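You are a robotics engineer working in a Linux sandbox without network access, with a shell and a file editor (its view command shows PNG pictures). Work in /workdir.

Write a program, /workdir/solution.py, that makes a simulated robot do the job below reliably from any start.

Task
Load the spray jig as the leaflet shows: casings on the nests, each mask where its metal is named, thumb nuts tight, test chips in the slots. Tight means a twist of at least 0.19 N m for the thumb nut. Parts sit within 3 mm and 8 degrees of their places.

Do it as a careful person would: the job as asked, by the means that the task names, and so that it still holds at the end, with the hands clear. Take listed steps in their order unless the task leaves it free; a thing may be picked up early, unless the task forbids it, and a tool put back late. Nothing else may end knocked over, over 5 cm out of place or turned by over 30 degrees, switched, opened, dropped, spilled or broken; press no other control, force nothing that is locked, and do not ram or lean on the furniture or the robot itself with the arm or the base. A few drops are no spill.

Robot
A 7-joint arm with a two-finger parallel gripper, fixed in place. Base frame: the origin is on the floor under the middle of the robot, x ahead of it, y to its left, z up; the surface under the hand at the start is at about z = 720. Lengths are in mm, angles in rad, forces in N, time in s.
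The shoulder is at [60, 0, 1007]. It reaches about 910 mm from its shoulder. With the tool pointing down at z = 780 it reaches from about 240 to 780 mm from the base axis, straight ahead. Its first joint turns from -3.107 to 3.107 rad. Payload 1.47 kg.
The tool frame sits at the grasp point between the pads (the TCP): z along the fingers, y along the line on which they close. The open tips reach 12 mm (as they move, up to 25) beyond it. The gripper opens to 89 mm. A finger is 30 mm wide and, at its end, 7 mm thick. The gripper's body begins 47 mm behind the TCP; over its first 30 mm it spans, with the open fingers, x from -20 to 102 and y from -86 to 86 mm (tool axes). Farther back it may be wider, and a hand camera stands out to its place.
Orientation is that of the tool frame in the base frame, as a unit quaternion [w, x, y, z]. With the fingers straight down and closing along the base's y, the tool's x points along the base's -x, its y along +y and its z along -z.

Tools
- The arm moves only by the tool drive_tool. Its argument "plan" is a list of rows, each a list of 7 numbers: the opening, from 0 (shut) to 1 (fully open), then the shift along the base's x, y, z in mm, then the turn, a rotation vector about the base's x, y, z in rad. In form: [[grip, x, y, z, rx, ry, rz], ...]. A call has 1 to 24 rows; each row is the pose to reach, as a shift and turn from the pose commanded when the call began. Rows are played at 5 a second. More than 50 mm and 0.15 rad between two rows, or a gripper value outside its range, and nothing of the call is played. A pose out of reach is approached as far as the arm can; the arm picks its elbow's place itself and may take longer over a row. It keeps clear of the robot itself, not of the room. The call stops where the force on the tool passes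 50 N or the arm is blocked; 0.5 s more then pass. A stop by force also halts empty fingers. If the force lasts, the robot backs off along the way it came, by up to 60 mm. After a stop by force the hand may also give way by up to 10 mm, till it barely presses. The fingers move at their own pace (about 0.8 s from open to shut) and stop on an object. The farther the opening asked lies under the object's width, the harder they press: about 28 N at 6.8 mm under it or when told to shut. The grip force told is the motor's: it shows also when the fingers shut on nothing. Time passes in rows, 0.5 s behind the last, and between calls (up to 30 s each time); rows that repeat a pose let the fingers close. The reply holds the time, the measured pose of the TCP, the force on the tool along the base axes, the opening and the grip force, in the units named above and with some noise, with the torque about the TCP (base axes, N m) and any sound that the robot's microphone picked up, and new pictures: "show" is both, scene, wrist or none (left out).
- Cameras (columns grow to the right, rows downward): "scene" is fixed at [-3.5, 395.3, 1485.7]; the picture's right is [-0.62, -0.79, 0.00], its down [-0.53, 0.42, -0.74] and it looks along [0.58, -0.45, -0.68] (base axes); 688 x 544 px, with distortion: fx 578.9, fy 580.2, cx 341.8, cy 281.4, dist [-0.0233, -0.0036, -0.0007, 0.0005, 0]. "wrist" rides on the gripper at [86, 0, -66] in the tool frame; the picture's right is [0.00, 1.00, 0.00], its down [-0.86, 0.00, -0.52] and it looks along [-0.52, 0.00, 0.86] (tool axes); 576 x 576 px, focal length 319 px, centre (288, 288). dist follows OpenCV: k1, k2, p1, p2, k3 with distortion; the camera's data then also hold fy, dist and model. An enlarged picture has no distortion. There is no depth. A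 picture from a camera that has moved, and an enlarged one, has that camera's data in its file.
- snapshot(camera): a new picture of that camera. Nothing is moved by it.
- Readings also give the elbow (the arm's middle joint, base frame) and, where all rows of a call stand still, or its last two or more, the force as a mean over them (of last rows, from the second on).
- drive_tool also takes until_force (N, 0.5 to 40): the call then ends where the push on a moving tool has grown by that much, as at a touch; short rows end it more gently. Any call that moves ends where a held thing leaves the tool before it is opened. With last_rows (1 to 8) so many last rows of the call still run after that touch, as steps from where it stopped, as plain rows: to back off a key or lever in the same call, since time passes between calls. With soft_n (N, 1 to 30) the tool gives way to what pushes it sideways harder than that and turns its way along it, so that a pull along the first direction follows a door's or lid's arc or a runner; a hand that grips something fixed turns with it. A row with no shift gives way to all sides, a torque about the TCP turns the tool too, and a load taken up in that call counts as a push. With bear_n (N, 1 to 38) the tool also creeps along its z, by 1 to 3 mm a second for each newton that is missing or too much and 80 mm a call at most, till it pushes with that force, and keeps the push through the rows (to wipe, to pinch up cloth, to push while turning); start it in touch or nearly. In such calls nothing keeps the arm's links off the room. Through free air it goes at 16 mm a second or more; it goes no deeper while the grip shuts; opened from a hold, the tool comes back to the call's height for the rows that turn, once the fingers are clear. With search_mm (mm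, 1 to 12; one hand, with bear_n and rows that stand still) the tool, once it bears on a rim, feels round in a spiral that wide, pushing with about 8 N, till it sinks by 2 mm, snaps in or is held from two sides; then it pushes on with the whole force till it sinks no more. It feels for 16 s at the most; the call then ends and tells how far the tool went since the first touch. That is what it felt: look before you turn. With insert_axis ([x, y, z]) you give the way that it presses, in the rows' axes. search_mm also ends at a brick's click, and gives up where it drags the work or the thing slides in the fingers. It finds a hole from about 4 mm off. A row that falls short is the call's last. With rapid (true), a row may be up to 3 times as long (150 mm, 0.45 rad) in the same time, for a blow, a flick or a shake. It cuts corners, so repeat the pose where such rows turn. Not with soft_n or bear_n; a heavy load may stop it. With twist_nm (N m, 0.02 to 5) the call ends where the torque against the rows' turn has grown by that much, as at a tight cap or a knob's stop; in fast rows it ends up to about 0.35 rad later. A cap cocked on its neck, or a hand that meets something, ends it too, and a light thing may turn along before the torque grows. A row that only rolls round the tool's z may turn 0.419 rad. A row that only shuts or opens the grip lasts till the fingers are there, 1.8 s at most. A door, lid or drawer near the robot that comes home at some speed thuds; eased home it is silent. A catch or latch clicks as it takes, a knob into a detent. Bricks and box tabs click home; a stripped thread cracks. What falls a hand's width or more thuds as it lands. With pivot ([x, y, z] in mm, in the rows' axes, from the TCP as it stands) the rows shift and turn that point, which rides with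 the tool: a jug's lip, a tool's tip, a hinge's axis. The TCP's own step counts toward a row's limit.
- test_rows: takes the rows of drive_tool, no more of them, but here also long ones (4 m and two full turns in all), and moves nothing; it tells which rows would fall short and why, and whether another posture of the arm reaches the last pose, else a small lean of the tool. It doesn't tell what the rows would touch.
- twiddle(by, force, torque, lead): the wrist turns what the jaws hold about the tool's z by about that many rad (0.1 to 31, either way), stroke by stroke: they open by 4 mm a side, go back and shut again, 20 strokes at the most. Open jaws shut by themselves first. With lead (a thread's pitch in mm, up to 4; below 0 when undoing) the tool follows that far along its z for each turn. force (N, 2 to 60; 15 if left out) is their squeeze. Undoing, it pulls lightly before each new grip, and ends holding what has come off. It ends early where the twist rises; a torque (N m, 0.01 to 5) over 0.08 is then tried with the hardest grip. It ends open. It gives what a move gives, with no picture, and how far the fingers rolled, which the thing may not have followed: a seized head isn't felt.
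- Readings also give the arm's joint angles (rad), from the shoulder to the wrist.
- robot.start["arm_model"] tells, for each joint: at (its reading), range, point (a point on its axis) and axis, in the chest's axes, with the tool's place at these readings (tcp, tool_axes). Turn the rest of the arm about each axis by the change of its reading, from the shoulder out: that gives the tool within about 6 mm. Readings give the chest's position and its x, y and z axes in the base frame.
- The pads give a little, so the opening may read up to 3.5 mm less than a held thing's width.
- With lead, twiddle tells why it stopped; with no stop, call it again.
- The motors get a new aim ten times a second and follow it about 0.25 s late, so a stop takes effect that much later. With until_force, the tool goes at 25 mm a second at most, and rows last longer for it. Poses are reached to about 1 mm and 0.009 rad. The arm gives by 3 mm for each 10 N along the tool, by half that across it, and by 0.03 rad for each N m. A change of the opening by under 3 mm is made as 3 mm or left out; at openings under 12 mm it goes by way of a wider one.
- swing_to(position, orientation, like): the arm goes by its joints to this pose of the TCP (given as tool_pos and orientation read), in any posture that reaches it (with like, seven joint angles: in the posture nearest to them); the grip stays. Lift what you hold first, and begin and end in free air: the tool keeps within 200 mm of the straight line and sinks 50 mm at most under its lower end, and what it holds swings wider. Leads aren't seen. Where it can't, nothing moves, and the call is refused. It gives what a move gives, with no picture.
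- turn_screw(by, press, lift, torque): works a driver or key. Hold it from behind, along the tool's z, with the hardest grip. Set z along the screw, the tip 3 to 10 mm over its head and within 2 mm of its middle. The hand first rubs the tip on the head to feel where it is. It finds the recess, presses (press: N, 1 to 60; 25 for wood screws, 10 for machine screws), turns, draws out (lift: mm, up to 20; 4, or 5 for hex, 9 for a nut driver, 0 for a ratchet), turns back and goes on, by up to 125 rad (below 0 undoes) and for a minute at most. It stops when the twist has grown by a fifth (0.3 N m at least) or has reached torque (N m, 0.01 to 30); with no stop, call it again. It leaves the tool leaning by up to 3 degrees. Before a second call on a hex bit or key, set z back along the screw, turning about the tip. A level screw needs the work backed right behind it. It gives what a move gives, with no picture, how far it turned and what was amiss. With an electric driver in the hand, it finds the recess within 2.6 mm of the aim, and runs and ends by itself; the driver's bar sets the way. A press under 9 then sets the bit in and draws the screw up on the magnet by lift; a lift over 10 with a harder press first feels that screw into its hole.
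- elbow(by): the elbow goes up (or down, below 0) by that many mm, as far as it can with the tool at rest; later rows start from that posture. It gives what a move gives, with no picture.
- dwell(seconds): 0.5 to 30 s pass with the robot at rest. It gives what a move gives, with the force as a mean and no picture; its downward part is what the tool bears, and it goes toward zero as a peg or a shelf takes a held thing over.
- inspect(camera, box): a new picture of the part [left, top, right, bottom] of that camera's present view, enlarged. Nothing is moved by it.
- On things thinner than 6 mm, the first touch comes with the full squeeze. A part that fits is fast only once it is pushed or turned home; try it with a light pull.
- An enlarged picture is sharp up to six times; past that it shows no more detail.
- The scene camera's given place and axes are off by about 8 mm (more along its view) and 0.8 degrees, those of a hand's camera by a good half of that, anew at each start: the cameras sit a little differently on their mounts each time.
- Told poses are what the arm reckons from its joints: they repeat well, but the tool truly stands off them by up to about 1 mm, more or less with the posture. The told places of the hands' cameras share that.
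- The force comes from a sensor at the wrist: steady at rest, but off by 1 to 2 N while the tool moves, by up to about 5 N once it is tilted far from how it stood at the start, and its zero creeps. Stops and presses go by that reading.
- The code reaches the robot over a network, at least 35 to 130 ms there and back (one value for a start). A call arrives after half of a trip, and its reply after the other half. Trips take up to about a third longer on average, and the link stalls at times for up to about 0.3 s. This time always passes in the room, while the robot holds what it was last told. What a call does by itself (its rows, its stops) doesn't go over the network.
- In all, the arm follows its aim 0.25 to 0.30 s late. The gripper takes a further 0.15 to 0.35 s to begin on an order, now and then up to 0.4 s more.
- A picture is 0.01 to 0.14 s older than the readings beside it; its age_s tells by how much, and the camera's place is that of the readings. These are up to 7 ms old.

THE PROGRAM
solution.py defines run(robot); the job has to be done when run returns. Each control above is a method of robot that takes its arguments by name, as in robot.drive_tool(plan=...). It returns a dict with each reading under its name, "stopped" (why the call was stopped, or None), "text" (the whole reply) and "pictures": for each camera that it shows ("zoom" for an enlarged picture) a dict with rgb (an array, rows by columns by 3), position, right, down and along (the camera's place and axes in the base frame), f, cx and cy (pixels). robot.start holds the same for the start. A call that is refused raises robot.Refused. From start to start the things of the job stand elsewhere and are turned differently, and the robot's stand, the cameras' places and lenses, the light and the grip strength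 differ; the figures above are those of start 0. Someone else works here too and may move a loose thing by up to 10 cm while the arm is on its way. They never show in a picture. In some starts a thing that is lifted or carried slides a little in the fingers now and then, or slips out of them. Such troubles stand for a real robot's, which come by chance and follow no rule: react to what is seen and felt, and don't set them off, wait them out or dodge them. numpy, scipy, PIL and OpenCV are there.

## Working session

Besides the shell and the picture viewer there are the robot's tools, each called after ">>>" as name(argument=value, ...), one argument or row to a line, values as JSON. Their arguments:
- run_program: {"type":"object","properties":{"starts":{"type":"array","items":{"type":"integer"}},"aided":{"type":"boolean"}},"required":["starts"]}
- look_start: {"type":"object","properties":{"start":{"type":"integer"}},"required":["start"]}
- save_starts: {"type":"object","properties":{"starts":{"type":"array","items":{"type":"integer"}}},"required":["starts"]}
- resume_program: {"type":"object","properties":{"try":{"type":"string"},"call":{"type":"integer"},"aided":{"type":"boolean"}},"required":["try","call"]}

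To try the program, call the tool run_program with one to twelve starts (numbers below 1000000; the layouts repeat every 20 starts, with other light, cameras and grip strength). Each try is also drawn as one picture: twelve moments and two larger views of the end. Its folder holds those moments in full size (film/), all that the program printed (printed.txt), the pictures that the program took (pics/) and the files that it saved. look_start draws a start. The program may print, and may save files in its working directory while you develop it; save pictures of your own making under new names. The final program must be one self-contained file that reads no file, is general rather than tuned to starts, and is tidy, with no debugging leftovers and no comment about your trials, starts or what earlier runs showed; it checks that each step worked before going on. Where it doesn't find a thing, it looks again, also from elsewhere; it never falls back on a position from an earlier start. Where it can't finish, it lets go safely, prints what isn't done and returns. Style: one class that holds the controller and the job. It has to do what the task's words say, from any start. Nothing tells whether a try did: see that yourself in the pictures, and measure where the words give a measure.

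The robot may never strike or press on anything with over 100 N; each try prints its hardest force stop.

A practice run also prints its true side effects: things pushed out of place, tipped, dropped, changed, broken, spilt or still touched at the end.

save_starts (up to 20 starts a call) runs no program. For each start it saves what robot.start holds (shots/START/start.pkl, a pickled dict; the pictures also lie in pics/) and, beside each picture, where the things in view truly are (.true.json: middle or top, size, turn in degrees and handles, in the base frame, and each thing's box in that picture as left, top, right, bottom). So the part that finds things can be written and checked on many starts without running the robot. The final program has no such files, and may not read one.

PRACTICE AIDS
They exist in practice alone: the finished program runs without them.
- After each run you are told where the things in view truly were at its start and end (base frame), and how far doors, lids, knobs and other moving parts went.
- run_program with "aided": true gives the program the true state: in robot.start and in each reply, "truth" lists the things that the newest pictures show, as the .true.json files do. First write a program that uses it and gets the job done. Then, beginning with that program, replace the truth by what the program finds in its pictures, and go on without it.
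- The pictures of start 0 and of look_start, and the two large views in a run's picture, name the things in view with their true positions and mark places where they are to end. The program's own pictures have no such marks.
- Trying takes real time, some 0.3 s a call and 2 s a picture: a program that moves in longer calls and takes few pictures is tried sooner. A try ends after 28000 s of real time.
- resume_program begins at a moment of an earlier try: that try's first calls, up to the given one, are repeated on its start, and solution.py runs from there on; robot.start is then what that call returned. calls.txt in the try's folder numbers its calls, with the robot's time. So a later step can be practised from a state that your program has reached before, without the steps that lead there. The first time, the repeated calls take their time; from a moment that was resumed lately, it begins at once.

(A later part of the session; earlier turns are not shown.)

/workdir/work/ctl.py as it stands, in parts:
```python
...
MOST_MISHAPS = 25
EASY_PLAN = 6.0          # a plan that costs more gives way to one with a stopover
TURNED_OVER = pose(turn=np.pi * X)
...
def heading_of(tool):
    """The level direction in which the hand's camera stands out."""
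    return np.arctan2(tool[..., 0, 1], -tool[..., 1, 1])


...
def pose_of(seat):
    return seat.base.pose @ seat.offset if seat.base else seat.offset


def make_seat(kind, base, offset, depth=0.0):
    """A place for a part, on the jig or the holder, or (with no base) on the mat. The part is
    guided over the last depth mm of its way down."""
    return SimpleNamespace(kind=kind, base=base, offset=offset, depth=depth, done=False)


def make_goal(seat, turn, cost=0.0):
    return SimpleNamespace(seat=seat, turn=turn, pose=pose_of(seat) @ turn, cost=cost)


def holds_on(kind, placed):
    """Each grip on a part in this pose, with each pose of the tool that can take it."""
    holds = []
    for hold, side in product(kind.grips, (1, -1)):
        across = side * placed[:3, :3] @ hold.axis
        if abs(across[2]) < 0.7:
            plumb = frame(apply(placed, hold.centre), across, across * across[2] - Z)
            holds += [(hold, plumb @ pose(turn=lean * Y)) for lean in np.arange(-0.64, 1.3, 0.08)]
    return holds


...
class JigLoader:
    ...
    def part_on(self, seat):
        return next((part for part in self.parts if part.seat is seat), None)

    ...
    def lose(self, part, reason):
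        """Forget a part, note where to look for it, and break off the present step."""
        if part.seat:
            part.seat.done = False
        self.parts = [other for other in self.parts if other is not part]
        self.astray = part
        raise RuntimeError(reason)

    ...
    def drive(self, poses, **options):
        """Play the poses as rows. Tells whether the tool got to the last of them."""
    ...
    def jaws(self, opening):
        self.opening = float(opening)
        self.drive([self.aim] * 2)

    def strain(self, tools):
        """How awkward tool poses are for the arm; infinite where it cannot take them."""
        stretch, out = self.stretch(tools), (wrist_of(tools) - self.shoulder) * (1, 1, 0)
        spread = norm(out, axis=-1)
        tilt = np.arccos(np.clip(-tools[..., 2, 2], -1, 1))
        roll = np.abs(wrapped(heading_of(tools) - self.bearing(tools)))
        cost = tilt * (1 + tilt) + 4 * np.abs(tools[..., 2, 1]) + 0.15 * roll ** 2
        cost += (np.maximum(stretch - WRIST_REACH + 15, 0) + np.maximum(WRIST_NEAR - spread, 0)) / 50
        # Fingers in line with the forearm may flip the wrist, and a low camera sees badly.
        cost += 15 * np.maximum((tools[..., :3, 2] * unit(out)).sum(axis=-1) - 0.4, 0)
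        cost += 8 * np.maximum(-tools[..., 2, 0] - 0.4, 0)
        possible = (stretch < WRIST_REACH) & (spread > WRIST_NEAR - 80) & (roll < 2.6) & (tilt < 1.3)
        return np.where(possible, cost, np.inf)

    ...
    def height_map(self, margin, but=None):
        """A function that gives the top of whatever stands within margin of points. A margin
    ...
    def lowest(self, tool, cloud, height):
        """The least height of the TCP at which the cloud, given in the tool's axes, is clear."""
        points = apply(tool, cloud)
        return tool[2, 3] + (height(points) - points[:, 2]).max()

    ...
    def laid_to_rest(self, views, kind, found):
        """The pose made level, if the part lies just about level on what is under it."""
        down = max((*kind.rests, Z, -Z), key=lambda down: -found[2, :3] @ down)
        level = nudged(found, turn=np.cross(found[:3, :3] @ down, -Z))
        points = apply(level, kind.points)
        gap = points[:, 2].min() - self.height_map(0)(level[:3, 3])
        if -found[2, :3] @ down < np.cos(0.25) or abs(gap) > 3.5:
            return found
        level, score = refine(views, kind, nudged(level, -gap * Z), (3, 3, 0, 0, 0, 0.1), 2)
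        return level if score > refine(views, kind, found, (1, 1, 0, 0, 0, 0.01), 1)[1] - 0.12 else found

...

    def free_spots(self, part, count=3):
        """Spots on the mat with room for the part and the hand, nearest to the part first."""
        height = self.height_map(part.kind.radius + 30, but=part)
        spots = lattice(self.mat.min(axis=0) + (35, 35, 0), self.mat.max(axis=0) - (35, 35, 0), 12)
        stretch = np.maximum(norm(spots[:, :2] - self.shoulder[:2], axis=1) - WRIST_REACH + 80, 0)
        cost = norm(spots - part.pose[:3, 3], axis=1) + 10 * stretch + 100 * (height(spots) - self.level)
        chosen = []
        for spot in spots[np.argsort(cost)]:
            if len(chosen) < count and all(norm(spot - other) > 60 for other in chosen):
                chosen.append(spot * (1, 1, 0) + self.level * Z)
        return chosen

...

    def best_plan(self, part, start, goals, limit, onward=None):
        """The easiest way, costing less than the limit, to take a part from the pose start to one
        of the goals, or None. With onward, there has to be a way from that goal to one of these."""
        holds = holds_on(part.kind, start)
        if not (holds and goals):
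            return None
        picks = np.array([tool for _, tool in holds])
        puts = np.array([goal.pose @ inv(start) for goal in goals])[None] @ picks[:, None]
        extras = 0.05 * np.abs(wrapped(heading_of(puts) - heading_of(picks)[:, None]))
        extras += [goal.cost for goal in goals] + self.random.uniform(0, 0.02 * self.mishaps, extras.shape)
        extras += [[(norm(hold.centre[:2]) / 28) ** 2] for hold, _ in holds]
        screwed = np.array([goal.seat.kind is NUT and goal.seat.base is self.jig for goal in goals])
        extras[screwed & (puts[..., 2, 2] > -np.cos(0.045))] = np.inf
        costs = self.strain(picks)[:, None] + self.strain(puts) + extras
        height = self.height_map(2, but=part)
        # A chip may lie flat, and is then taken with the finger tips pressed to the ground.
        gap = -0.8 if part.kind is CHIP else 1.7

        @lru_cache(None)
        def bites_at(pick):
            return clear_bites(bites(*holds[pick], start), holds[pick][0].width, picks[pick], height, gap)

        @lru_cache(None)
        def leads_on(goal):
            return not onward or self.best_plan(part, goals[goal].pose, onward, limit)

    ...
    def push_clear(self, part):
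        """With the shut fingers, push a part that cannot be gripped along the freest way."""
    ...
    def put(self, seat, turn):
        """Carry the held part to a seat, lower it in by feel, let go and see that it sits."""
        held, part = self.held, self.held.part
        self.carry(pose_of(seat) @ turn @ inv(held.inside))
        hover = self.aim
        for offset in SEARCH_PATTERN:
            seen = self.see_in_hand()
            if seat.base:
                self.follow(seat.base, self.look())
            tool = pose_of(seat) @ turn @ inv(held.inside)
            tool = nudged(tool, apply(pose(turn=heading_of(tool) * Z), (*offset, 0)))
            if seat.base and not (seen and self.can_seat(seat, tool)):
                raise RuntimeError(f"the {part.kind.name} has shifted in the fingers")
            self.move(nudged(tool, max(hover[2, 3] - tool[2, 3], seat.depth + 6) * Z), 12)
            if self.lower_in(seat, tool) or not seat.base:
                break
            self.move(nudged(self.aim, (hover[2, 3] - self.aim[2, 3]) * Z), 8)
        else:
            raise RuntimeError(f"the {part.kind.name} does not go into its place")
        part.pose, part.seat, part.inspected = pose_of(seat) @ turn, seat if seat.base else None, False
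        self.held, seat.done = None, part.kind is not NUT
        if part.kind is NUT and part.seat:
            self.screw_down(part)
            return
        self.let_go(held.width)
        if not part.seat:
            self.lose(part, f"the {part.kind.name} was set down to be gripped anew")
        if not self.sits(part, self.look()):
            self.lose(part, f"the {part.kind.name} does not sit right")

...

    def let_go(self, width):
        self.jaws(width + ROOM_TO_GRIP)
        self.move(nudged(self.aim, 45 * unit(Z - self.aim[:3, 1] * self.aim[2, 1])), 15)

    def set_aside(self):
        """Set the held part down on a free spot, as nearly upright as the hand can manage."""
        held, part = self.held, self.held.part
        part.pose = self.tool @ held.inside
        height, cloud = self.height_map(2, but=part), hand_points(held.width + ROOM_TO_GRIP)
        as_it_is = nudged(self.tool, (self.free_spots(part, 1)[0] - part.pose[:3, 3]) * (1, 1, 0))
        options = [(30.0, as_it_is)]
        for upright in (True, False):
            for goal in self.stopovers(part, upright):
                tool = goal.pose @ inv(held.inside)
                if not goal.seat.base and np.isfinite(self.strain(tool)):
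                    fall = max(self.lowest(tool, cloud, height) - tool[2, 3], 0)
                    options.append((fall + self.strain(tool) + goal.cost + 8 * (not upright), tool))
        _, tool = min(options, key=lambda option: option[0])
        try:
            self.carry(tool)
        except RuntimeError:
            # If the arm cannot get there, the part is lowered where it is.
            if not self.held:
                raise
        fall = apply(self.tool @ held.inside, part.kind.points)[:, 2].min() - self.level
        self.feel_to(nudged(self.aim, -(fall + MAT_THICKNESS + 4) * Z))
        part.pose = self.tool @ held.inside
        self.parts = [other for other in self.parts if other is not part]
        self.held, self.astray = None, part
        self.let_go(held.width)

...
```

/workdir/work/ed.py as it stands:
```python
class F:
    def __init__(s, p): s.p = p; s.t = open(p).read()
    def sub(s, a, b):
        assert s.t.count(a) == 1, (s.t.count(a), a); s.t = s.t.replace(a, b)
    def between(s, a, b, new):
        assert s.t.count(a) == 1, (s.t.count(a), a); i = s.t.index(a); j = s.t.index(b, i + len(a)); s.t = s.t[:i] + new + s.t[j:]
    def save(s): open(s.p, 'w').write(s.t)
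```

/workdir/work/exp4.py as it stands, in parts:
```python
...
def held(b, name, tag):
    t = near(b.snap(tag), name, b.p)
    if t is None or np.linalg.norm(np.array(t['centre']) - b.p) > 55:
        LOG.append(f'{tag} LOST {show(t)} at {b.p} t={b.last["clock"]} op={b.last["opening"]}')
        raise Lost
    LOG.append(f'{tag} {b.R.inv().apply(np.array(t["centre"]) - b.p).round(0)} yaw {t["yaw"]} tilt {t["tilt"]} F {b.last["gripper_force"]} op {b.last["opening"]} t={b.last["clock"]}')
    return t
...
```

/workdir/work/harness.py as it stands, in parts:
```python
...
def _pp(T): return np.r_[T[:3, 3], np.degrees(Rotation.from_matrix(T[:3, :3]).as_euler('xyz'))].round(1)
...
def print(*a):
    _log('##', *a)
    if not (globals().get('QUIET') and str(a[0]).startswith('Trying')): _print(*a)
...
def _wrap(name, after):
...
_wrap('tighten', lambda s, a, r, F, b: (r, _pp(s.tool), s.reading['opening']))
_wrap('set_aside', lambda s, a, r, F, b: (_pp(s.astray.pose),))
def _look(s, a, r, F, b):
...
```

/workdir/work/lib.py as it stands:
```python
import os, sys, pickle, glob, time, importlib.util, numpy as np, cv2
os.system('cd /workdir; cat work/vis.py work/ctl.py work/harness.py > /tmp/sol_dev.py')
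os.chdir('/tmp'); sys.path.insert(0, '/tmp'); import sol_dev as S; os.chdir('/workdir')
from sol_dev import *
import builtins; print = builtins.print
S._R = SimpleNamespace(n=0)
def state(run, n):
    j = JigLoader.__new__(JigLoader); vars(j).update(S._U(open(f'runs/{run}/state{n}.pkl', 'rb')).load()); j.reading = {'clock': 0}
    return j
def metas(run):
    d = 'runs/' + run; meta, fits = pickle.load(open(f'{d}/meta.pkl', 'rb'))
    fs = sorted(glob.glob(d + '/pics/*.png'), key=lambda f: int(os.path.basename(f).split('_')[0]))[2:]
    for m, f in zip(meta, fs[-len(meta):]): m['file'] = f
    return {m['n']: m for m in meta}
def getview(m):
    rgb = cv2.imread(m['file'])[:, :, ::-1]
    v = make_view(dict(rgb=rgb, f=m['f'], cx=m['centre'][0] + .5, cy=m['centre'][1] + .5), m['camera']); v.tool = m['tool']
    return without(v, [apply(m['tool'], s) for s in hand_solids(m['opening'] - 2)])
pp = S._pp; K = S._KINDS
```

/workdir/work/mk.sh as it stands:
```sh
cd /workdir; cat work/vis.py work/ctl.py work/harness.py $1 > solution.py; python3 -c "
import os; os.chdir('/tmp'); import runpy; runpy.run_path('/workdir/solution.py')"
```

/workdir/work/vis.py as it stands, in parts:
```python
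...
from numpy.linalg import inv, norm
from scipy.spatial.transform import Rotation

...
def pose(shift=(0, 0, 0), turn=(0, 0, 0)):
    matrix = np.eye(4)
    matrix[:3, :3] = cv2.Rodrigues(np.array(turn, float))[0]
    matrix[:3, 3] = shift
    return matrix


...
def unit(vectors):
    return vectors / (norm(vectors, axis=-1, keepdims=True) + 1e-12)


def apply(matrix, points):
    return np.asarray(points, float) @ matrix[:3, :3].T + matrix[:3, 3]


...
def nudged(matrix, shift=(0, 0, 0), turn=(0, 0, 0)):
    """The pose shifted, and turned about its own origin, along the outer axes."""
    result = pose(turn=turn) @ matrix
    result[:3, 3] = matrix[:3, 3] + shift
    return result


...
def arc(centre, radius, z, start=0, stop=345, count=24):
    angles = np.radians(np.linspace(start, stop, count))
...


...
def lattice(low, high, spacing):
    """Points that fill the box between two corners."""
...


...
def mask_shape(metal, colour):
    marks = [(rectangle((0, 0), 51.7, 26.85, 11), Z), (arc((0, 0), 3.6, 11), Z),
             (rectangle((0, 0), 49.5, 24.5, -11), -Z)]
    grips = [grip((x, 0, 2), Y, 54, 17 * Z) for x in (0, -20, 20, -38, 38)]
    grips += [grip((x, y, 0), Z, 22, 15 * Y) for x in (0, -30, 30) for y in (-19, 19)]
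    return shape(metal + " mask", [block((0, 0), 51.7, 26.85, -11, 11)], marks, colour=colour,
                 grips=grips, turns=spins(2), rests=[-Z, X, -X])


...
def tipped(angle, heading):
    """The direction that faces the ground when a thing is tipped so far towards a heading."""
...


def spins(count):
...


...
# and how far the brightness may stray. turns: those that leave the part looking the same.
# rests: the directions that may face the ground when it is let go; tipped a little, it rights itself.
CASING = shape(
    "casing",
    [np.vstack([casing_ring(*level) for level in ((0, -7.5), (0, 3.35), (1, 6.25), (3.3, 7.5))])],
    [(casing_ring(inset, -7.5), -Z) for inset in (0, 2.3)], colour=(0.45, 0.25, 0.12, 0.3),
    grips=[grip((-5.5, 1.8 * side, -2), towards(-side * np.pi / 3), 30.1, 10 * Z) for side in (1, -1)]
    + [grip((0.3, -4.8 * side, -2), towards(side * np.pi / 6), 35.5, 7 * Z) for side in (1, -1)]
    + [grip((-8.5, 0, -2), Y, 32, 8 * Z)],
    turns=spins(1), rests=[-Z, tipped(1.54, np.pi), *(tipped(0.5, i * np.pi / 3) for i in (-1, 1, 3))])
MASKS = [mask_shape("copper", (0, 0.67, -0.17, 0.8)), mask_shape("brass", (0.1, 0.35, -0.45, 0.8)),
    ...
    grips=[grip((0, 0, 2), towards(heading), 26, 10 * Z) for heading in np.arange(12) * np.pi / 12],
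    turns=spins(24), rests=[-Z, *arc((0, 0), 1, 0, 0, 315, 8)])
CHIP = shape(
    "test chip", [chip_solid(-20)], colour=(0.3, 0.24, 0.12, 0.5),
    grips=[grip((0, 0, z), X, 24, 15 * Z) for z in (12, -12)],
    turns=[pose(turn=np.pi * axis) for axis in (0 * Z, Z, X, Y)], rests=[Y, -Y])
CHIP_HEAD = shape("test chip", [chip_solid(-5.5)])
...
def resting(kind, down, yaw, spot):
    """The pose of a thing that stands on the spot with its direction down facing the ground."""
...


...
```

View /workdir/work/v.png

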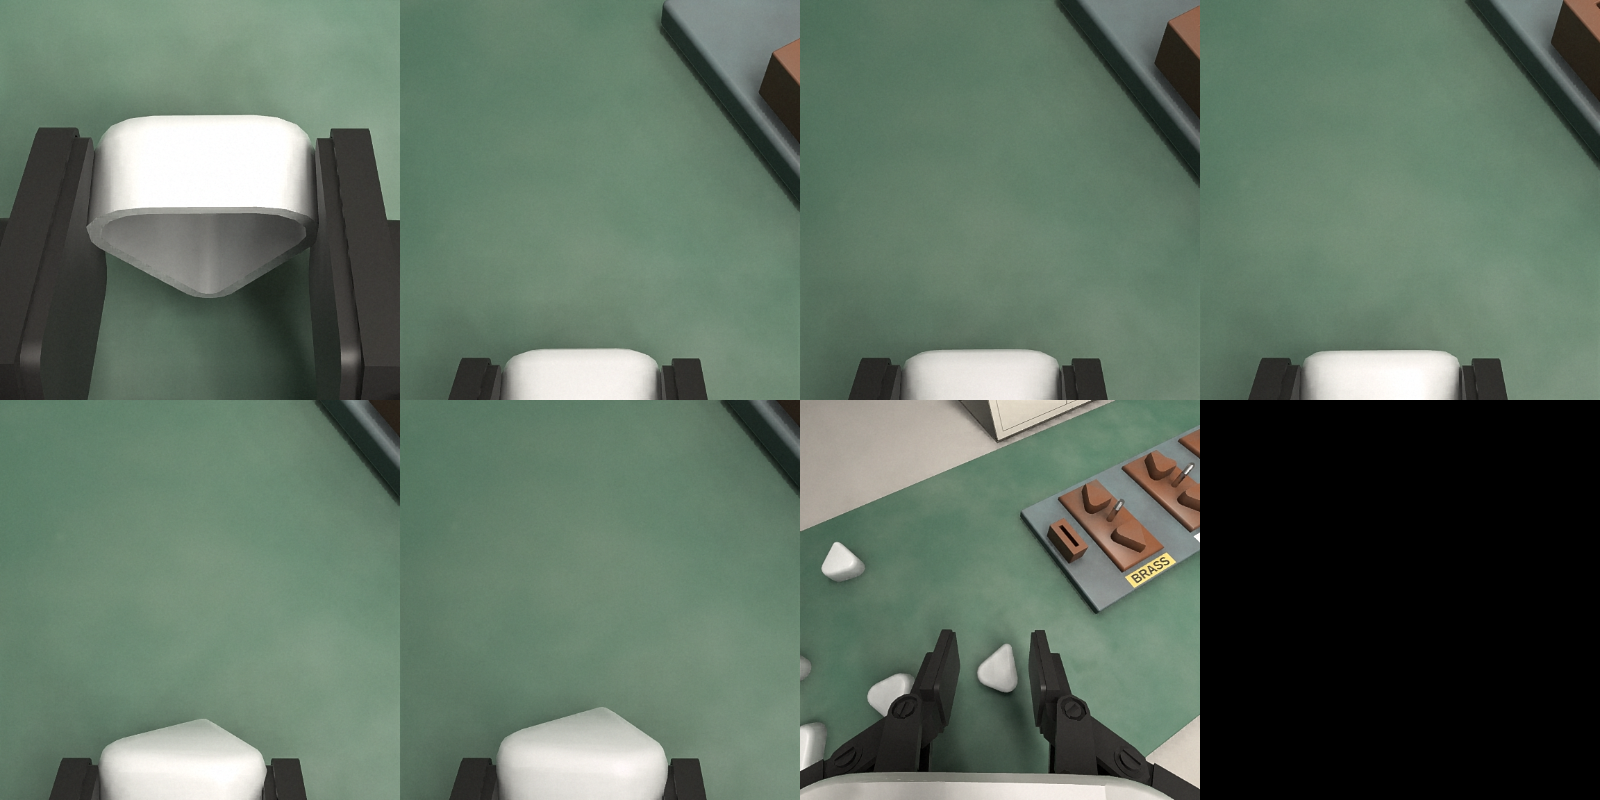

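```bash
cd /workdir && cat > /tmp/e.py <<'EOF'
import sys; sys.path.insert(0, 'work')
from ed import F
v = F('work/vis.py')
v.sub("rests=[-Z, X, -X])", "rests=[[-Z], [X, -X], [Z]])")
v.sub("""# rests: the directions that may face the ground when it is let go; tipped a little, it rights itself.
""", """# rests: the directions that may face the ground when it is set down, in groups from those that
# leave it upright to those that leave it upside down. Let go aslant, a part settles by itself.
""")
v.sub("turns=spins(1), rests=[-Z, tipped(1.54, np.pi), *(tipped(0.5, i * np.pi / 3) for i in (-1, 1, 3))])",
      "turns=spins(1), rests=[[-Z, tipped(2.02, 0), *(tipped(0.5, i * np.pi / 3) for i in (-1, 1, 3))], [Z]])")
v.sub("turns=spins(24), rests=[-Z, *arc((0, 0), 1, 0, 0, 315, 8)])",
      """turns=spins(24), rests=[[-Z, *(tipped(0.45, i * np.pi / 4) for i in range(8))],
                            [tipped(1.85, i * np.pi / 4) for i in range(8)], [Z]])""")
v.sub("rests=[Y, -Y])", "rests=[[], [Y, -Y]])")
v.sub("from scipy.spatial.transform import Rotation", "from scipy.spatial import KDTree\nfrom scipy.spatial.transform import Rotation")
v.save()
c = F('work/ctl.py')
c.sub('''def holds_on(kind, placed):''', '''def on_its_nose(kind, placed):
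    return kind is CASING and placed[2, 0] < -0.7


def holds_on(kind, placed):''')
c.sub("(roll < 2.6)", "(roll < 2.25)")
c.sub("down = max((*kind.rests, Z, -Z), key=", "down = max((X, Y, Z, -X, -Y, -Z), key=")
c.between("    def free_spots(self", "    def best_plan(self", '''    def free_spots(self, part, count=4):
        """Spots on the mat with room for the part and the hand, the handiest first."""
        low, high, edge = self.mat.min(axis=0), self.mat.max(axis=0), np.array([35, 35, 0])
        spots, around = lattice(low + edge, high - edge, 12), lattice(low - edge, high + edge, 6)
        taken = around[self.height_map(2, but=part)(around) > self.level + 1]
        room = KDTree(taken).query(spots)[0] - part.kind.radius
        span = norm(spots[:, :2] - self.shoulder[:2], axis=1)
        cost = norm(spots - part.pose[:3, 3], axis=1) + 4 * (np.abs(span - 560) - 60).clip(0)
        cost += 4 * (70 - room).clip(0) + 40 * (30 - room).clip(0)
        chosen = []
        for spot in spots[np.argsort(cost)]:
            if len(chosen) < count and all(norm(spot - other) > 90 for other in chosen):
                chosen.append(spot * (1, 1, 0) + self.level * Z)
        return chosen

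    def stopovers(self, part):
        """Places where a part may be set down to be gripped anew, grouped as its rests are."""
        kind, spots = part.kind, self.free_spots(part)
        groups = [[make_goal(make_seat(kind, None, resting(kind, down, yaw, spot)), np.eye(4),
                             0.3 * rank + 1.2 * (np.abs(down).max() < 0.99))
                   for rank, spot in enumerate(spots) for down in downs
                   for yaw in np.arange(12) * np.pi / 6] for downs in kind.rests]
        groups[0] += [make_goal(seat, turn) for seat in self.holder_seats
                      if kind is CHIP and not self.part_on(seat) for turn in kind.turns]
        return groups

    def plan(self, part, seats):
        """The easiest grip on a part that also serves for putting it on a seat, or on the way to one."""
        final = [make_goal(seat, turn, -norm(pose_of(seat)[:2, 3]) / 500)
                 for seat in seats for turn in part.kind.turns]
        groups = [final, *self.stopovers(part)]
        for limit, (rank, goals) in product((EASY_PLAN, np.inf), enumerate(groups)):
            plan = self.best_plan(part, part.pose, goals, limit, sum(groups[:rank], []))
            if plan:
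                return plan
        self.push_clear(part)
        self.lose(part, f"the {part.kind.name} had to be pushed clear to be gripped")

''')
c.sub("""        extras[screwed & (puts[..., 2, 2] > -np.cos(0.045))] = np.inf
""", """        extras[screwed & (puts[..., 2, 2] > -np.cos(0.045))] = np.inf
        rolled = np.array([on_its_nose(part.kind, goal.pose) for goal in goals])
        extras[rolled & (np.abs(puts[..., 2, 1]) > 0.12)] = np.inf
""")
c.sub("return not onward or self.best_plan(part, goals[goal].pose, onward, limit)",
      "return not onward or rolled[goal] or self.best_plan(part, goals[goal].pose, onward, limit)")
c.sub("""        part.pose, part.seat, part.inspected = pose_of(seat) @ turn, seat if seat.base else None, False
""", """        if on_its_nose(part.kind, pose_of(seat)):
            self.roll_over()
        part.pose, part.seat, part.inspected = pose_of(seat) @ turn, seat if seat.base else None, False
""")
c.sub('''    def let_go(self, width):''', '''    def roll_over(self):
        """Right a casing that was picked up upside down and now stands on its nose. Pressed on
        the mat and drawn towards its open side, it pivots between the pads."""
        self.jaws(self.held.width - 4)
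        start, placed = self.aim, self.tool @ self.held.inside
        pivot = pose(apply(placed, self.held.centre))
        way, upright = -unit(placed[:3, 2] * (1, 1, 0)), np.cross(start[:3, 2], -Z)
        rows = []
        for share in np.linspace(0, 1, 16):
            sink = 4 + 20 * max(share - 0.6, 0)
            rows.append(nudged(pivot, 40 * share * way - sink * Z, share ** 2 * upright) @ inv(pivot) @ start)
        self.drive(rows)

    def let_go(self, width):''')
c.between("        for upright in (True, False):\n            for goal in self.stopovers", "        _, tool = min(options", '''        for rank, goals in enumerate(self.stopovers(part)):
            for goal in goals:
                tool = goal.pose @ inv(held.inside)
                if np.isfinite(self.strain(tool)) and not (goal.seat.base or on_its_nose(part.kind, goal.pose)):
                    fall = max(self.lowest(tool, cloud, height) - tool[2, 3], 0)
                    options.append((fall + self.strain(tool) + goal.cost + 8 * rank, tool))
''')
c.save()
h = F('work/harness.py')
h.sub("_wrap('set_aside'", "_wrap('roll_over', lambda s, a, r, F, b: (_pp(s.tool), s.reading['contact_force'], s.reading['opening'], s.reading['joint angles']))\n_wrap('set_aside'")
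h.save()
EOF
python3 /tmp/e.py && cat > work/t17.py <<'EOF'
from lib import *
import re
for run in sys.argv[1:]:
    for n in [int(l.split()[1]) for l in open(f'runs/{run}/log.txt') if l.startswith('@') and 'transfer' in l]:
        j = state(run, n); j.mishaps = 0
        for part in j.parts:
            if not part.seat and (part.pose[2, 2] < 0.99 or part.pose[2, 3] > j.level + 13):
                def pc(p): raise KeyError
                j.push_clear = pc; t = time.time()
                try:
                    r = j.plan(part, [s for s in j.seats if s.kind is part.kind and not j.part_on(s)])
                    print(run, n, part.kind.name, pp(part.pose), '->', pp(r.goal.pose), 'c %.1f' % r.cost, r.width, [(round(float(heading_of(T)), 2), round(float(np.arcsin(T[2, 0])), 2)) for T in (part.pose @ inv(r.inside), r.goal.pose @ inv(r.inside))], '%.1fs' % (time.time() - t))
                except KeyError: print(run, n, part.kind.name, pp(part.pose), 'PUSH', '%.1fs' % (time.time() - t))
EOF
cd work && python3 t17.py 030_start116 030_start117 030_start118 030_start119 030_start120 2>&1 | cut -c1-200
```

```text
030_start116 58 casing [ 656.1 -147.   745.4  180.    -0.  -159.4] -> [ 495.2 -249.6  735.3  180.     0.   180. ] c 0.7 30.1 [(-0.16, -0.0), (-0.52, 0.0)] 0.5s
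030_start116 74 casing [ 548.  -146.6  740.4  179.9   21.8  179.7] -> [ 495.2 -249.6  745.4 -180.    64.3  150. ] c 3.1 32 [(-0.01, -0.4), (-0.52, 0.34)] 0.2s
030_start116 90 casing [ 523.1 -146.1  735.3  180.    -0.   179.9] -> [ 495.2 -249.6  745.4  180.    64.3 -150. ] c 4.1 32 [(-0.0, -0.32), (0.52, 0.8)] 0.1s
030_start116 105 casing [ 510.8 -163.9  735.3 -180.    -0.  -179.1] -> [ 495.2 -249.6  745.4  180.    64.3 -150. ] c 4.1 32 [(0.02, -0.32), (0.52, 0.8)] 0.1s
030_start116 120 casing [ 491.6 -172.9  735.3  180.    -0.  -173.4] -> [ 495.2 -249.6  745.4  180.    64.3 -150. ] c 4.1 32 [(0.12, -0.32), (0.52, 0.8)] 0.1s
030_start116 153 casing [ 550.8 -215.5  741.1 -179.8  -25.8   19.3] -> [ 495.2 -249.6  745.4 -180.    64.3  -30. ] c 5.4 32 [(0.34, 1.2), (-0.52, -0.37)] 0.1s
030_start116 183 casing [ 506.4 -212.8  745.5   -0.   -88.2  -59.3] -> [ 495.2 -249.6  742.8   -0.   -28.6  -30. ] c 4.8 32 [(-1.04, 0.64), (-0.52, -0.4)] 0.3s
030_start116 255 casing [ 716.8 -188.8  735.3  180.    -0.     4.6] -> [ 495.2 -249.6  745.4  180.    64.3  -90. ] c 5.8 32 [(0.08, 0.48), (-1.57, -0.64)] 0.1s
030_start116 271 casing [ 724.3 -167.6  735.3  180.    -0.     4.8] -> [ 637.   144.9  745.4 -180.    64.3  -60. ] c 6.0 32 [(0.08, 0.48), (-1.05, -0.64)] 0.1s
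030_start116 287 casing [ 732.8 -184.2  735.3  180.    -0.    15.7] -> [ 637.   144.9  745.4 -180.    64.3  -60. ] c 5.5 32 [(0.27, 0.56), (-1.05, -0.56)] 0.2s
030_start116 303 casing [ 746.5 -198.1  735.3  180.    -0.    14.9] -> [ 495.2 -249.6  745.4 -180.    64.3  -60. ] c 5.3 32 [(0.26, 0.56), (-1.05, -0.56)] 0.1s
030_start116 373 casing [ 760.6 -211.6  735.3  180.    -0.    14.5] -> [ 495.2 -249.6  745.4 -180.    64.3  -60. ] c 5.3 32 [(0.25, 0.56), (-1.05, -0.56)] 0.2s
030_start117 48 casing [ 667.7 -104.3  755.1   18.7  -19.4  129.4] -> [601.5 -19.6 748.2   0.    0.  179.7] c 0.7 30.1 [(-0.28, -0.24), (0.52, 0.22)] 0.2s
030_start117 92 casing [ 549.1 -101.8  734.  -180.     0.   -66. ] -> [588.4 144.1 734.  180.    0.  -60. ] c 1.6 35.5 [(-0.11, -0.16), (0.0, -0.16)] 0.9s
030_start117 108 casing [546.6 -86.2 734.  180.    0.  -40.7] -> [588.4 144.1 744.  180.   64.3  -0. ] c 5.2 32 [(-0.71, 0.64), (-0.0, -0.48)] 0.1s
030_start117 124 casing [ 550.   -68.5  734.  -180.     0.   -59.5] -> [588.4 144.1 734.  180.    0.  -60. ] c 1.2 35.5 [(0.01, -0.0), (0.0, -0.0)] 0.7s
030_start117 140 casing [549.  -63.7 734.  180.    0.  -53.9] -> [588.4 144.1 734.  180.    0.  -30. ] c 1.3 30.1 [(-0.42, -0.32), (0.0, -0.32)] 0.7s
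030_start117 155 casing [ 545.3  -48.1  734.  -180.     0.   -30.2] -> [ 588.4  144.1  744.  -180.    64.3  -30. ] c 5.5 32 [(-0.53, 0.48), (-0.52, -0.64)] 0.1s
030_start117 171 casing [ 548.   -67.1  734.  -180.     0.   -50.9] -> [588.4 144.1 734.  180.    0.  -30. ] c 0.5 30.1 [(-0.37, -0.0), (0.0, 0.0)] 0.5s
030_start117 186 casing [523.8 -67.5 734.  180.    0.  -60.6] -> [588.4 144.1 744.  180.   64.3  -0. ] c 4.2 32 [(-1.06, 0.72), (-0.0, -0.4)] 0.2s
030_start117 213 casing [504.8 -92.5 734.  180.    0.  -90.2] -> [ 588.4  144.1  744.   180.    64.3 -120. ] c 4.3 32 [(1.57, -0.4), (1.05, 0.72)] 0.2s
030_start117 247 casing [ 515.3  -76.4  734.  -180.    -0.    60.3] -> [588.4 144.1 744.  180.   64.3  30. ] c 4.3 32 [(1.05, 0.72), (0.52, -0.4)] 0.2s
030_start117 276 casing [ 515.6  -52.4  734.  -180.     0.    59.4] -> [588.4 144.1 744.  180.   64.3  30. ] c 4.3 32 [(1.04, 0.72), (0.52, -0.4)] 0.2s
030_start117 315 casing [495.1  27.2 734.  180.    0.  -83.2] -> [ 588.4  144.1  744.   180.    64.3 -120. ] c 4.3 32 [(1.69, -0.32), (1.05, 0.8)] 0.2s
030_start117 315 casing [611.6 -16.5 749.9   1.8   0.6 179.3] -> [606.9 -16.9 748.1   0.    0.  178.5] c 1.4 30.1 [(0.51, 0.16), (0.5, 0.17)] 0.4s
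030_start117 338 casing [495.1  27.2 734.  180.    0.  -83.2] -> [ 588.4  144.1  744.   180.    64.3 -120. ] c 4.3 32 [(1.69, -0.32), (1.05, 0.8)] 0.2s
030_start117 338 casing [ 740.8  -40.9  734.  -180.    -0.    29.5] -> [ 660.2  132.1  744.  -180.    64.3  -60. ] c 5.2 32 [(0.51, 0.56), (-1.05, -0.56)] 0.1s
030_start117 354 casing [495.1  27.2 734.  180.    0.  -83.2] -> [ 588.4  144.1  744.   180.    64.3 -120. ] c 4.3 32 [(1.69, -0.32), (1.05, 0.8)] 0.2s
030_start117 354 casing [745.2 -98.1 734.  180.    0.   15.8] -> [ 636.2  144.1  744.  -180.    64.3  -60. ] c 5.7 32 [(0.28, 0.48), (-1.05, -0.64)] 0.1s
030_start117 372 casing [495.1  27.2 734.  180.    0.  -83.2] -> [ 588.4  144.1  744.   180.    64.3 -120. ] c 4.3 32 [(1.69, -0.32), (1.05, 0.8)] 0.2s
030_start117 372 casing [ 768.3 -100.3  734.  -180.    -0.    14.5] -> [ 660.2  132.1  744.  -180.    64.3  -60. ] c 5.8 32 [(0.25, 0.48), (-1.05, -0.64)] 0.1s
030_start117 389 casing [495.1  27.2 734.  180.    0.  -83.2] -> [ 588.4  144.1  744.   180.    64.3 -120. ] c 4.3 32 [(1.69, -0.32), (1.05, 0.8)] 0.2s
030_start117 389 casing [ 768.3 -100.2  734.  -180.    -0.    14.6] -> [ 660.2  132.1  744.  -180.    64.3  -60. ] c 5.8 32 [(0.25, 0.48), (-1.05, -0.64)] 0.1s
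030_start117 406 casing [495.1  27.2 734.  180.    0.  -83.2] -> [ 588.4  144.1  744.   180.    64.3 -120. ] c 4.3 32 [(1.69, -0.32), (1.05, 0.8)] 0.2s
030_start117 406 casing [ 768.2 -100.2  734.  -180.     0.    14.5] -> [ 660.2  132.1  744.  -180.    64.3  -60. ] c 5.8 32 [(0.25, 0.48), (-1.05, -0.64)] 0.1s
030_start118 48 casing [ 578.7  -52.8  748.9  169.4    9.8 -134.3] -> [ 654.8  132.6  746.6  180.    64.3 -120. ] c 4.5 32 [(0.83, -0.31), (1.05, 0.63)] 0.1s
Traceback (most recent call last):
  File "/tmp/sol_dev.py", line 1574, in g
    try: r = f(self, *a, **k)
             ~^^^^^^^^^^^^^^^
  File "/tmp/sol_dev.py", line 1265, in plan
    self.push_clear(part)
    ~~~~~~~~~~~~~~~^^^^^^
  File "/workdir/work/t17.py", line 8, in pc
    def pc(p): raise KeyError
               ^^^^^^^^^^^^^^
KeyError

During handling of the above exception, another exception occurred:

Traceback (most recent call last):
  File "/workdir/work/t17.py", line 11, in <module>
    r = j.plan(part, [s for s in j.seats if s.kind is part.kind and not j.part_on(s)])
  File "/tmp/sol_dev.py", line 1576, in g
    if not isinstance(e, (RuntimeError, KeyboardInterrupt, _R.Refused)) and not getattr(e, 'logged', 0): _log(traceback.format_exc()); _print(traceback.format_exc()[-300:]); e.logged = 1
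                                                           ^^^^^^^^^^
AttributeError: 'types.SimpleNamespace' object has no attribute 'Refused'
```

```bash
cd /workdir && cat > /tmp/e.py <<'EOF'
import sys; sys.path.insert(0, 'work')
from ed import F
c = F('work/ctl.py')
c.sub("EASY_PLAN = 6.0          # a plan that costs more gives way to one with a stopover", "PLAN_LIMITS = (4.8, 7, np.inf)       # a plan that costs more gives way to one with a stopover")
c.sub("product((EASY_PLAN, np.inf), enumerate(groups))", "product(PLAN_LIMITS, enumerate(groups))")
c.sub("for share in np.linspace(0, 1, 16):", "for share in np.linspace(-0.2, 1, 18).clip(0):")
c.sub("share ** 2 * upright", "share * upright")
c.save()
EOF
python3 /tmp/e.py; sed -i 's/S._R = SimpleNamespace(n=0)/S._R = SimpleNamespace(n=0, Refused=KeyError)/' work/lib.py
cd work && python3 t17.py 030_start118 030_start119 030_start120 2>&1 | cut -c1-200
```

```text
030_start118 48 casing [ 578.7  -52.8  748.9  169.4    9.8 -134.3] -> [ 654.8  132.6  746.6  180.    64.3 -120. ] c 4.5 32 [(0.83, -0.31), (1.05, 0.63)] 0.1s
030_start118 64 casing [536.9 -48.5 740.2 -89.4  31.6 -96.7] PUSH 1.0s
030_start118 119 casing [ 650.7 -188.   761.     0.    -0.   139.1] -> [ 602.3 -190.8  751.     0.     0.  -179.7] c -0.6 32 [(-0.71, -0.0), (0.0, 0.0)] 0.2s
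030_start118 160 casing [570.5 -67.2 746.8   0.   -0.  -11.2] -> [ 658.6 -189.9  751.1    0.     0.     0.2] c -0.2 32 [(-0.2, -0.0), (0.0, -0.0)] 0.3s
030_start118 201 casing [ 666.6 -144.8  747.2   -0.     0.    37.9] -> [ 658.3 -105.5  751.5    0.     0.     0.3] c 0.5 30.1 [(1.18, -0.0), (0.53, 0.0)] 0.4s
030_start119 54 casing [ 694.9 -238.3  741.5 -175.    35.8    7.6] -> [ 494.5 -250.3  745.  -180.    64.3  -30. ] c 2.8 32 [(0.08, 0.24), (-0.52, -0.25)] 0.2s
030_start119 70 casing [ 701.8 -249.3  739.1 -140.    20.6   42.4] PUSH 0.8s
030_start119 86 casing [ 719.3 -233.1  734.9 -180.    -0.    31.5] -> [ 494.5 -250.3  745.  -180.    64.3  -30. ] c 4.2 32 [(0.55, 0.72), (-0.52, -0.4)] 0.1s
030_start119 102 casing [ 730.  -257.3  734.9 -180.    -0.    37.1] -> [ 494.5 -250.3  745.  -180.    64.3  -30. ] c 4.2 32 [(0.65, 0.72), (-0.52, -0.4)] 0.1s
030_start119 260 casing [ 748.1 -265.2  734.9  180.     0.    37.2] -> [ 494.5 -250.3  745.  -180.    64.3  -30. ] c 4.2 32 [(0.65, 0.72), (-0.52, -0.4)] 0.2s
030_start120 54 casing [ 597.6 -138.9  748.   -12.4    0.6  168.6] -> [602.3 -20.  749.5   0.    0.  179.7] c 2.0 30.1 [(0.34, -0.0), (0.52, -0.12)] 0.5s
030_start120 99 casing [728.7  -7.7 735.1 180.   -0.    4. ] -> [659.9 131.7 735.1 180.    0.  -30. ] c 0.2 30.1 [(0.59, -0.0), (0.0, -0.0)] 0.3s
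030_start120 115 casing [733.6   3.5 735.1 180.   -0.    5.6] -> [659.9 131.7 735.1 180.    0.  -30. ] c 0.2 30.1 [(0.62, -0.0), (0.0, -0.0)] 0.4s
030_start120 131 casing [ 741.2   21.8  735.1 -180.    -0.     7.2] -> [659.9 131.7 735.1 180.    0.  -30. ] c 0.3 30.1 [(0.65, 0.08), (0.0, 0.08)] 0.5s
030_start120 148 casing [ 754.5    5.9  735.1 -180.     0.     9.1] -> [659.9 131.7 735.1 180.    0.  -30. ] c 0.6 30.1 [(0.68, 0.16), (0.0, 0.16)] 0.3s
030_start120 166 casing [762.   24.  735.1 180.   -0.    7.2] -> [659.9 131.7 735.1 180.    0.  -30. ] c 1.2 30.1 [(0.65, 0.32), (0.0, 0.32)] 0.5s
030_start120 303 casing [775.    7.1 735.1 180.   -0.   11. ] -> [659.9 131.7 735.1 180.    0.  -30. ] c 1.8 30.1 [(0.72, 0.4), (0.0, 0.4)] 0.4s
```

```bash
cd /workdir && (cat work/h_drop.py; echo "WHAT='casing'; DROPS=4; QUIET=1; SEED=3; LIMIT=22") > work/_x.py; sh work/mk.sh work/_x.py
```

```text
(no output)
```

>>> run_program(
  starts=[116,117,119,120],
)

```text
start 116: the program ran to its end; ended at 787 s after 467 calls; force stops 0; side effects: none; picture: runs/033_start116/film.png
truly, at the start (base frame, mm): white casing middle [725.0, 290.0, 735.0], turned -82.0 degrees; white casing middle [725.0, 220.0, 735.0], turned -100.0 degrees; white casing middle [655.0, 290.0, 735.0], turned -87.0 degrees; white casing middle [655.0, 220.0, 735.0], turned 82.0 degrees; white casing middle [585.0, 290.0, 735.0], turned 95.0 degrees; white casing middle [585.0, 220.0, 735.0], turned 86.0 degrees; brass spray mask middle [665.0, -402.0, 739.0], turned -88.0 degrees; steel spray mask middle [665.0, -487.0, 739.0], turned -92.0 degrees; copper spray mask middle [665.0, -317.0, 739.0], turned -89.0 degrees; test chip middle [510.0, 280.0, 751.0], turned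 -90.0 degrees; test chip middle [510.0, 230.0, 751.0], turned -90.0 degrees; thumb nut middle [540.0, -315.0, 736.0], turned -90.0 degrees; thumb nut middle [540.0, -377.0, 736.0], turned -90.0 degrees; thumb nut middle [540.0, -439.0, 736.0], turned -90.0 degrees; spray jig middle [625.0, -105.0, 747.0], turned -90.0 degrees; spray jig board middle [625.0, -95.0, 733.0], turned -90.0 degrees
truly, at the end (base frame, mm): white casing middle [658.0, -20.0, 750.0], turned -90.0 degrees; white casing middle [658.0, -105.0, 750.0], turned -89.0 degrees; white casing middle [658.0, -190.0, 750.0], turned -91.0 degrees; white casing middle [603.0, -190.0, 750.0], turned 90.0 degrees; white casing middle [602.0, -105.0, 750.0], turned 90.0 degrees; white casing middle [602.0, -20.0, 750.0], turned 90.0 degrees; brass spray mask middle [665.0, -402.0, 739.0], turned -88.0 degrees; steel spray mask middle [665.0, -487.0, 739.0], turned -92.0 degrees; copper spray mask middle [665.0, -317.0, 739.0], turned -89.0 degrees; test chip middle [510.0, 280.0, 751.0], turned -90.0 degrees; test chip middle [510.0, 230.0, 751.0], turned -90.0 degrees; thumb nut middle [540.0, -315.0, 736.0], turned -90.0 degrees; thumb nut middle [540.0, -377.0, 736.0], turned -90.0 degrees; thumb nut middle [540.0, -439.0, 736.0], turned -90.0 degrees; spray jig middle [625.0, -105.0, 747.0], turned -90.0 degrees; spray jig board middle [625.0, -95.0, 733.0], turned -90.0 degrees
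The jig is loaded.

start 117: the program ran to its end; ended at 689 s after 412 calls; force stops 0; side effects: none; picture: runs/033_start117/film.png
truly, at the start (base frame, mm): white casing middle [725.0, 290.0, 735.0], turned -82.0 degrees; white casing middle [725.0, 220.0, 735.0], turned -100.0 degrees; white casing middle [655.0, 290.0, 735.0], turned -87.0 degrees; white casing middle [655.0, 220.0, 735.0], turned 82.0 degrees; white casing middle [585.0, 290.0, 735.0], turned 95.0 degrees; white casing middle [585.0, 220.0, 735.0], turned 86.0 degrees; brass spray mask middle [665.0, -402.0, 739.0], turned -88.0 degrees; steel spray mask middle [665.0, -487.0, 739.0], turned -92.0 degrees; copper spray mask middle [665.0, -317.0, 739.0], turned -89.0 degrees; test chip middle [510.0, 280.0, 751.0], turned -90.0 degrees; test chip middle [510.0, 230.0, 751.0], turned -90.0 degrees; thumb nut middle [540.0, -315.0, 736.0], turned -90.0 degrees; thumb nut middle [540.0, -377.0, 736.0], turned -90.0 degrees; thumb nut middle [540.0, -439.0, 736.0], turned -90.0 degrees
truly, at the end (base frame, mm): white casing middle [602.0, -20.0, 750.0], turned 90.0 degrees; white casing middle [658.0, -190.0, 750.0], turned -90.0 degrees; white casing middle [658.0, -105.0, 750.0], turned -90.0 degrees; white casing middle [602.0, -105.0, 750.0], turned 90.0 degrees; white casing middle [658.0, -20.0, 750.0], turned -89.0 degrees; white casing middle [602.0, -190.0, 750.0], turned 90.0 degrees; brass spray mask middle [665.0, -402.0, 739.0], turned -88.0 degrees; steel spray mask middle [665.0, -487.0, 739.0], turned -92.0 degrees; copper spray mask middle [665.0, -317.0, 739.0], turned -89.0 degrees; test chip middle [510.0, 280.0, 751.0], turned -90.0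 degrees; test chip middle [510.0, 230.0, 751.0], turned -90.0 degrees; thumb nut middle [540.0, -315.0, 736.0], turned -90.0 degrees; thumb nut middle [540.0, -377.0, 736.0], turned -90.0 degrees; thumb nut middle [540.0, -439.0, 736.0], turned -90.0 degrees; spray jig middle [625.0, -105.0, 747.0], turned -90.0 degrees; spray jig board middle [625.0, -95.0, 733.0], turned -90.0 degrees
The jig is loaded.

start 119: the program ran to its end; ended at 1087 s after 566 calls; force stops 0; side effects: none; picture: runs/033_start119/film.png
truly, at the start (base frame, mm): white casing middle [725.0, 290.0, 735.0], turned -82.0 degrees; white casing middle [725.0, 220.0, 735.0], turned -100.0 degrees; white casing middle [655.0, 290.0, 735.0], turned -87.0 degrees; white casing middle [655.0, 220.0, 735.0], turned 82.0 degrees; white casing middle [585.0, 290.0, 735.0], turned 95.0 degrees; white casing middle [585.0, 220.0, 735.0], turned 86.0 degrees; brass spray mask middle [665.0, -402.0, 739.0], turned -88.0 degrees; steel spray mask middle [665.0, -487.0, 739.0], turned -92.0 degrees; copper spray mask middle [665.0, -317.0, 739.0], turned -89.0 degrees; test chip middle [510.0, 280.0, 751.0], turned -90.0 degrees; test chip middle [510.0, 230.0, 751.0], turned -90.0 degrees; thumb nut middle [540.0, -315.0, 736.0], turned -90.0 degrees; thumb nut middle [540.0, -377.0, 736.0], turned -90.0 degrees; thumb nut middle [540.0, -439.0, 736.0], turned -90.0 degrees
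truly, at the end (base frame, mm): white casing middle [658.0, -190.0, 750.0], turned -90.0 degrees; white casing middle [658.0, -105.0, 750.0], turned -90.0 degrees; white casing middle [602.0, -105.0, 750.0], turned 90.0 degrees; white casing middle [602.0, -190.0, 750.0], turned 90.0 degrees; white casing middle [658.0, -20.0, 750.0], turned -90.0 degrees; white casing middle [602.0, -20.0, 750.0], turned 90.0 degrees; brass spray mask middle [665.0, -402.0, 739.0], turned -88.0 degrees; steel spray mask middle [665.0, -487.0, 739.0], turned -92.0 degrees; copper spray mask middle [665.0, -317.0, 739.0], turned -89.0 degrees; test chip middle [510.0, 280.0, 751.0], turned -90.0 degrees; test chip middle [510.0, 230.0, 751.0], turned -90.0 degrees; thumb nut middle [540.0, -315.0, 736.0], turned -90.0 degrees; thumb nut middle [540.0, -377.0, 736.0], turned -90.0 degrees; thumb nut middle [540.0, -439.0, 736.0], turned -90.0 degrees; spray jig middle [625.0, -105.0, 747.0], turned -90.0 degrees; spray jig board middle [625.0, -95.0, 733.0], turned -90.0 degrees
The jig is loaded.

start 120: the program ran to its end; ended at 641 s after 393 calls; force stops 0; side effects: none; picture: runs/033_start120/film.png
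truly, at the start (base frame, mm): white casing middle [725.0, 290.0, 735.0], turned -82.0 degrees; white casing middle [725.0, 220.0, 735.0], turned -100.0 degrees; white casing middle [655.0, 290.0, 735.0], turned -87.0 degrees; white casing middle [655.0, 220.0, 735.0], turned 82.0 degrees; white casing middle [585.0, 290.0, 735.0], turned 95.0 degrees; white casing middle [585.0, 220.0, 735.0], turned 86.0 degrees; brass spray mask middle [665.0, -402.0, 739.0], turned -88.0 degrees; steel spray mask middle [665.0, -487.0, 739.0], turned -92.0 degrees; copper spray mask middle [665.0, -317.0, 739.0], turned -89.0 degrees; test chip middle [510.0, 280.0, 751.0], turned -90.0 degrees; test chip middle [510.0, 230.0, 751.0], turned -90.0 degrees; thumb nut middle [540.0, -315.0, 736.0], turned -90.0 degrees; thumb nut middle [540.0, -377.0, 736.0], turned -90.0 degrees; thumb nut middle [540.0, -439.0, 736.0], turned -90.0 degrees; spray jig board middle [625.0, -95.0, 733.0], turned -90.0 degrees; spray jig middle [625.0, -105.0, 747.0], turned -90.0 degrees
truly, at the end (base frame, mm): white casing middle [658.0, -20.0, 750.0], turned -90.0 degrees; white casing middle [602.0, -190.0, 750.0], turned 90.0 degrees; white casing middle [658.0, -105.0, 750.0], turned -89.0 degrees; white casing middle [602.0, -20.0, 750.0], turned 91.0 degrees; white casing middle [658.0, -190.0, 750.0], turned -91.0 degrees; white casing middle [602.0, -105.0, 750.0], turned 90.0 degrees; brass spray mask middle [665.0, -402.0, 739.0], turned -88.0 degrees; steel spray mask middle [665.0, -487.0, 739.0], turned -92.0 degrees; copper spray mask middle [665.0, -317.0, 739.0], turned -89.0 degrees; test chip middle [510.0, 280.0, 751.0], turned -90.0 degrees; test chip middle [510.0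, 230.0, 751.0], turned -90.0 degrees; thumb nut middle [540.0, -315.0, 736.0], turned -90.0 degrees; thumb nut middle [540.0, -377.0, 736.0], turned -90.0 degrees; thumb nut middle [540.0, -439.0, 736.0], turned -90.0 degrees; spray jig middle [625.0, -105.0, 747.0], turned -90.0 degrees; spray jig board middle [625.0, -95.0, 733.0], turned -90.0 degrees
The jig is loaded.
```

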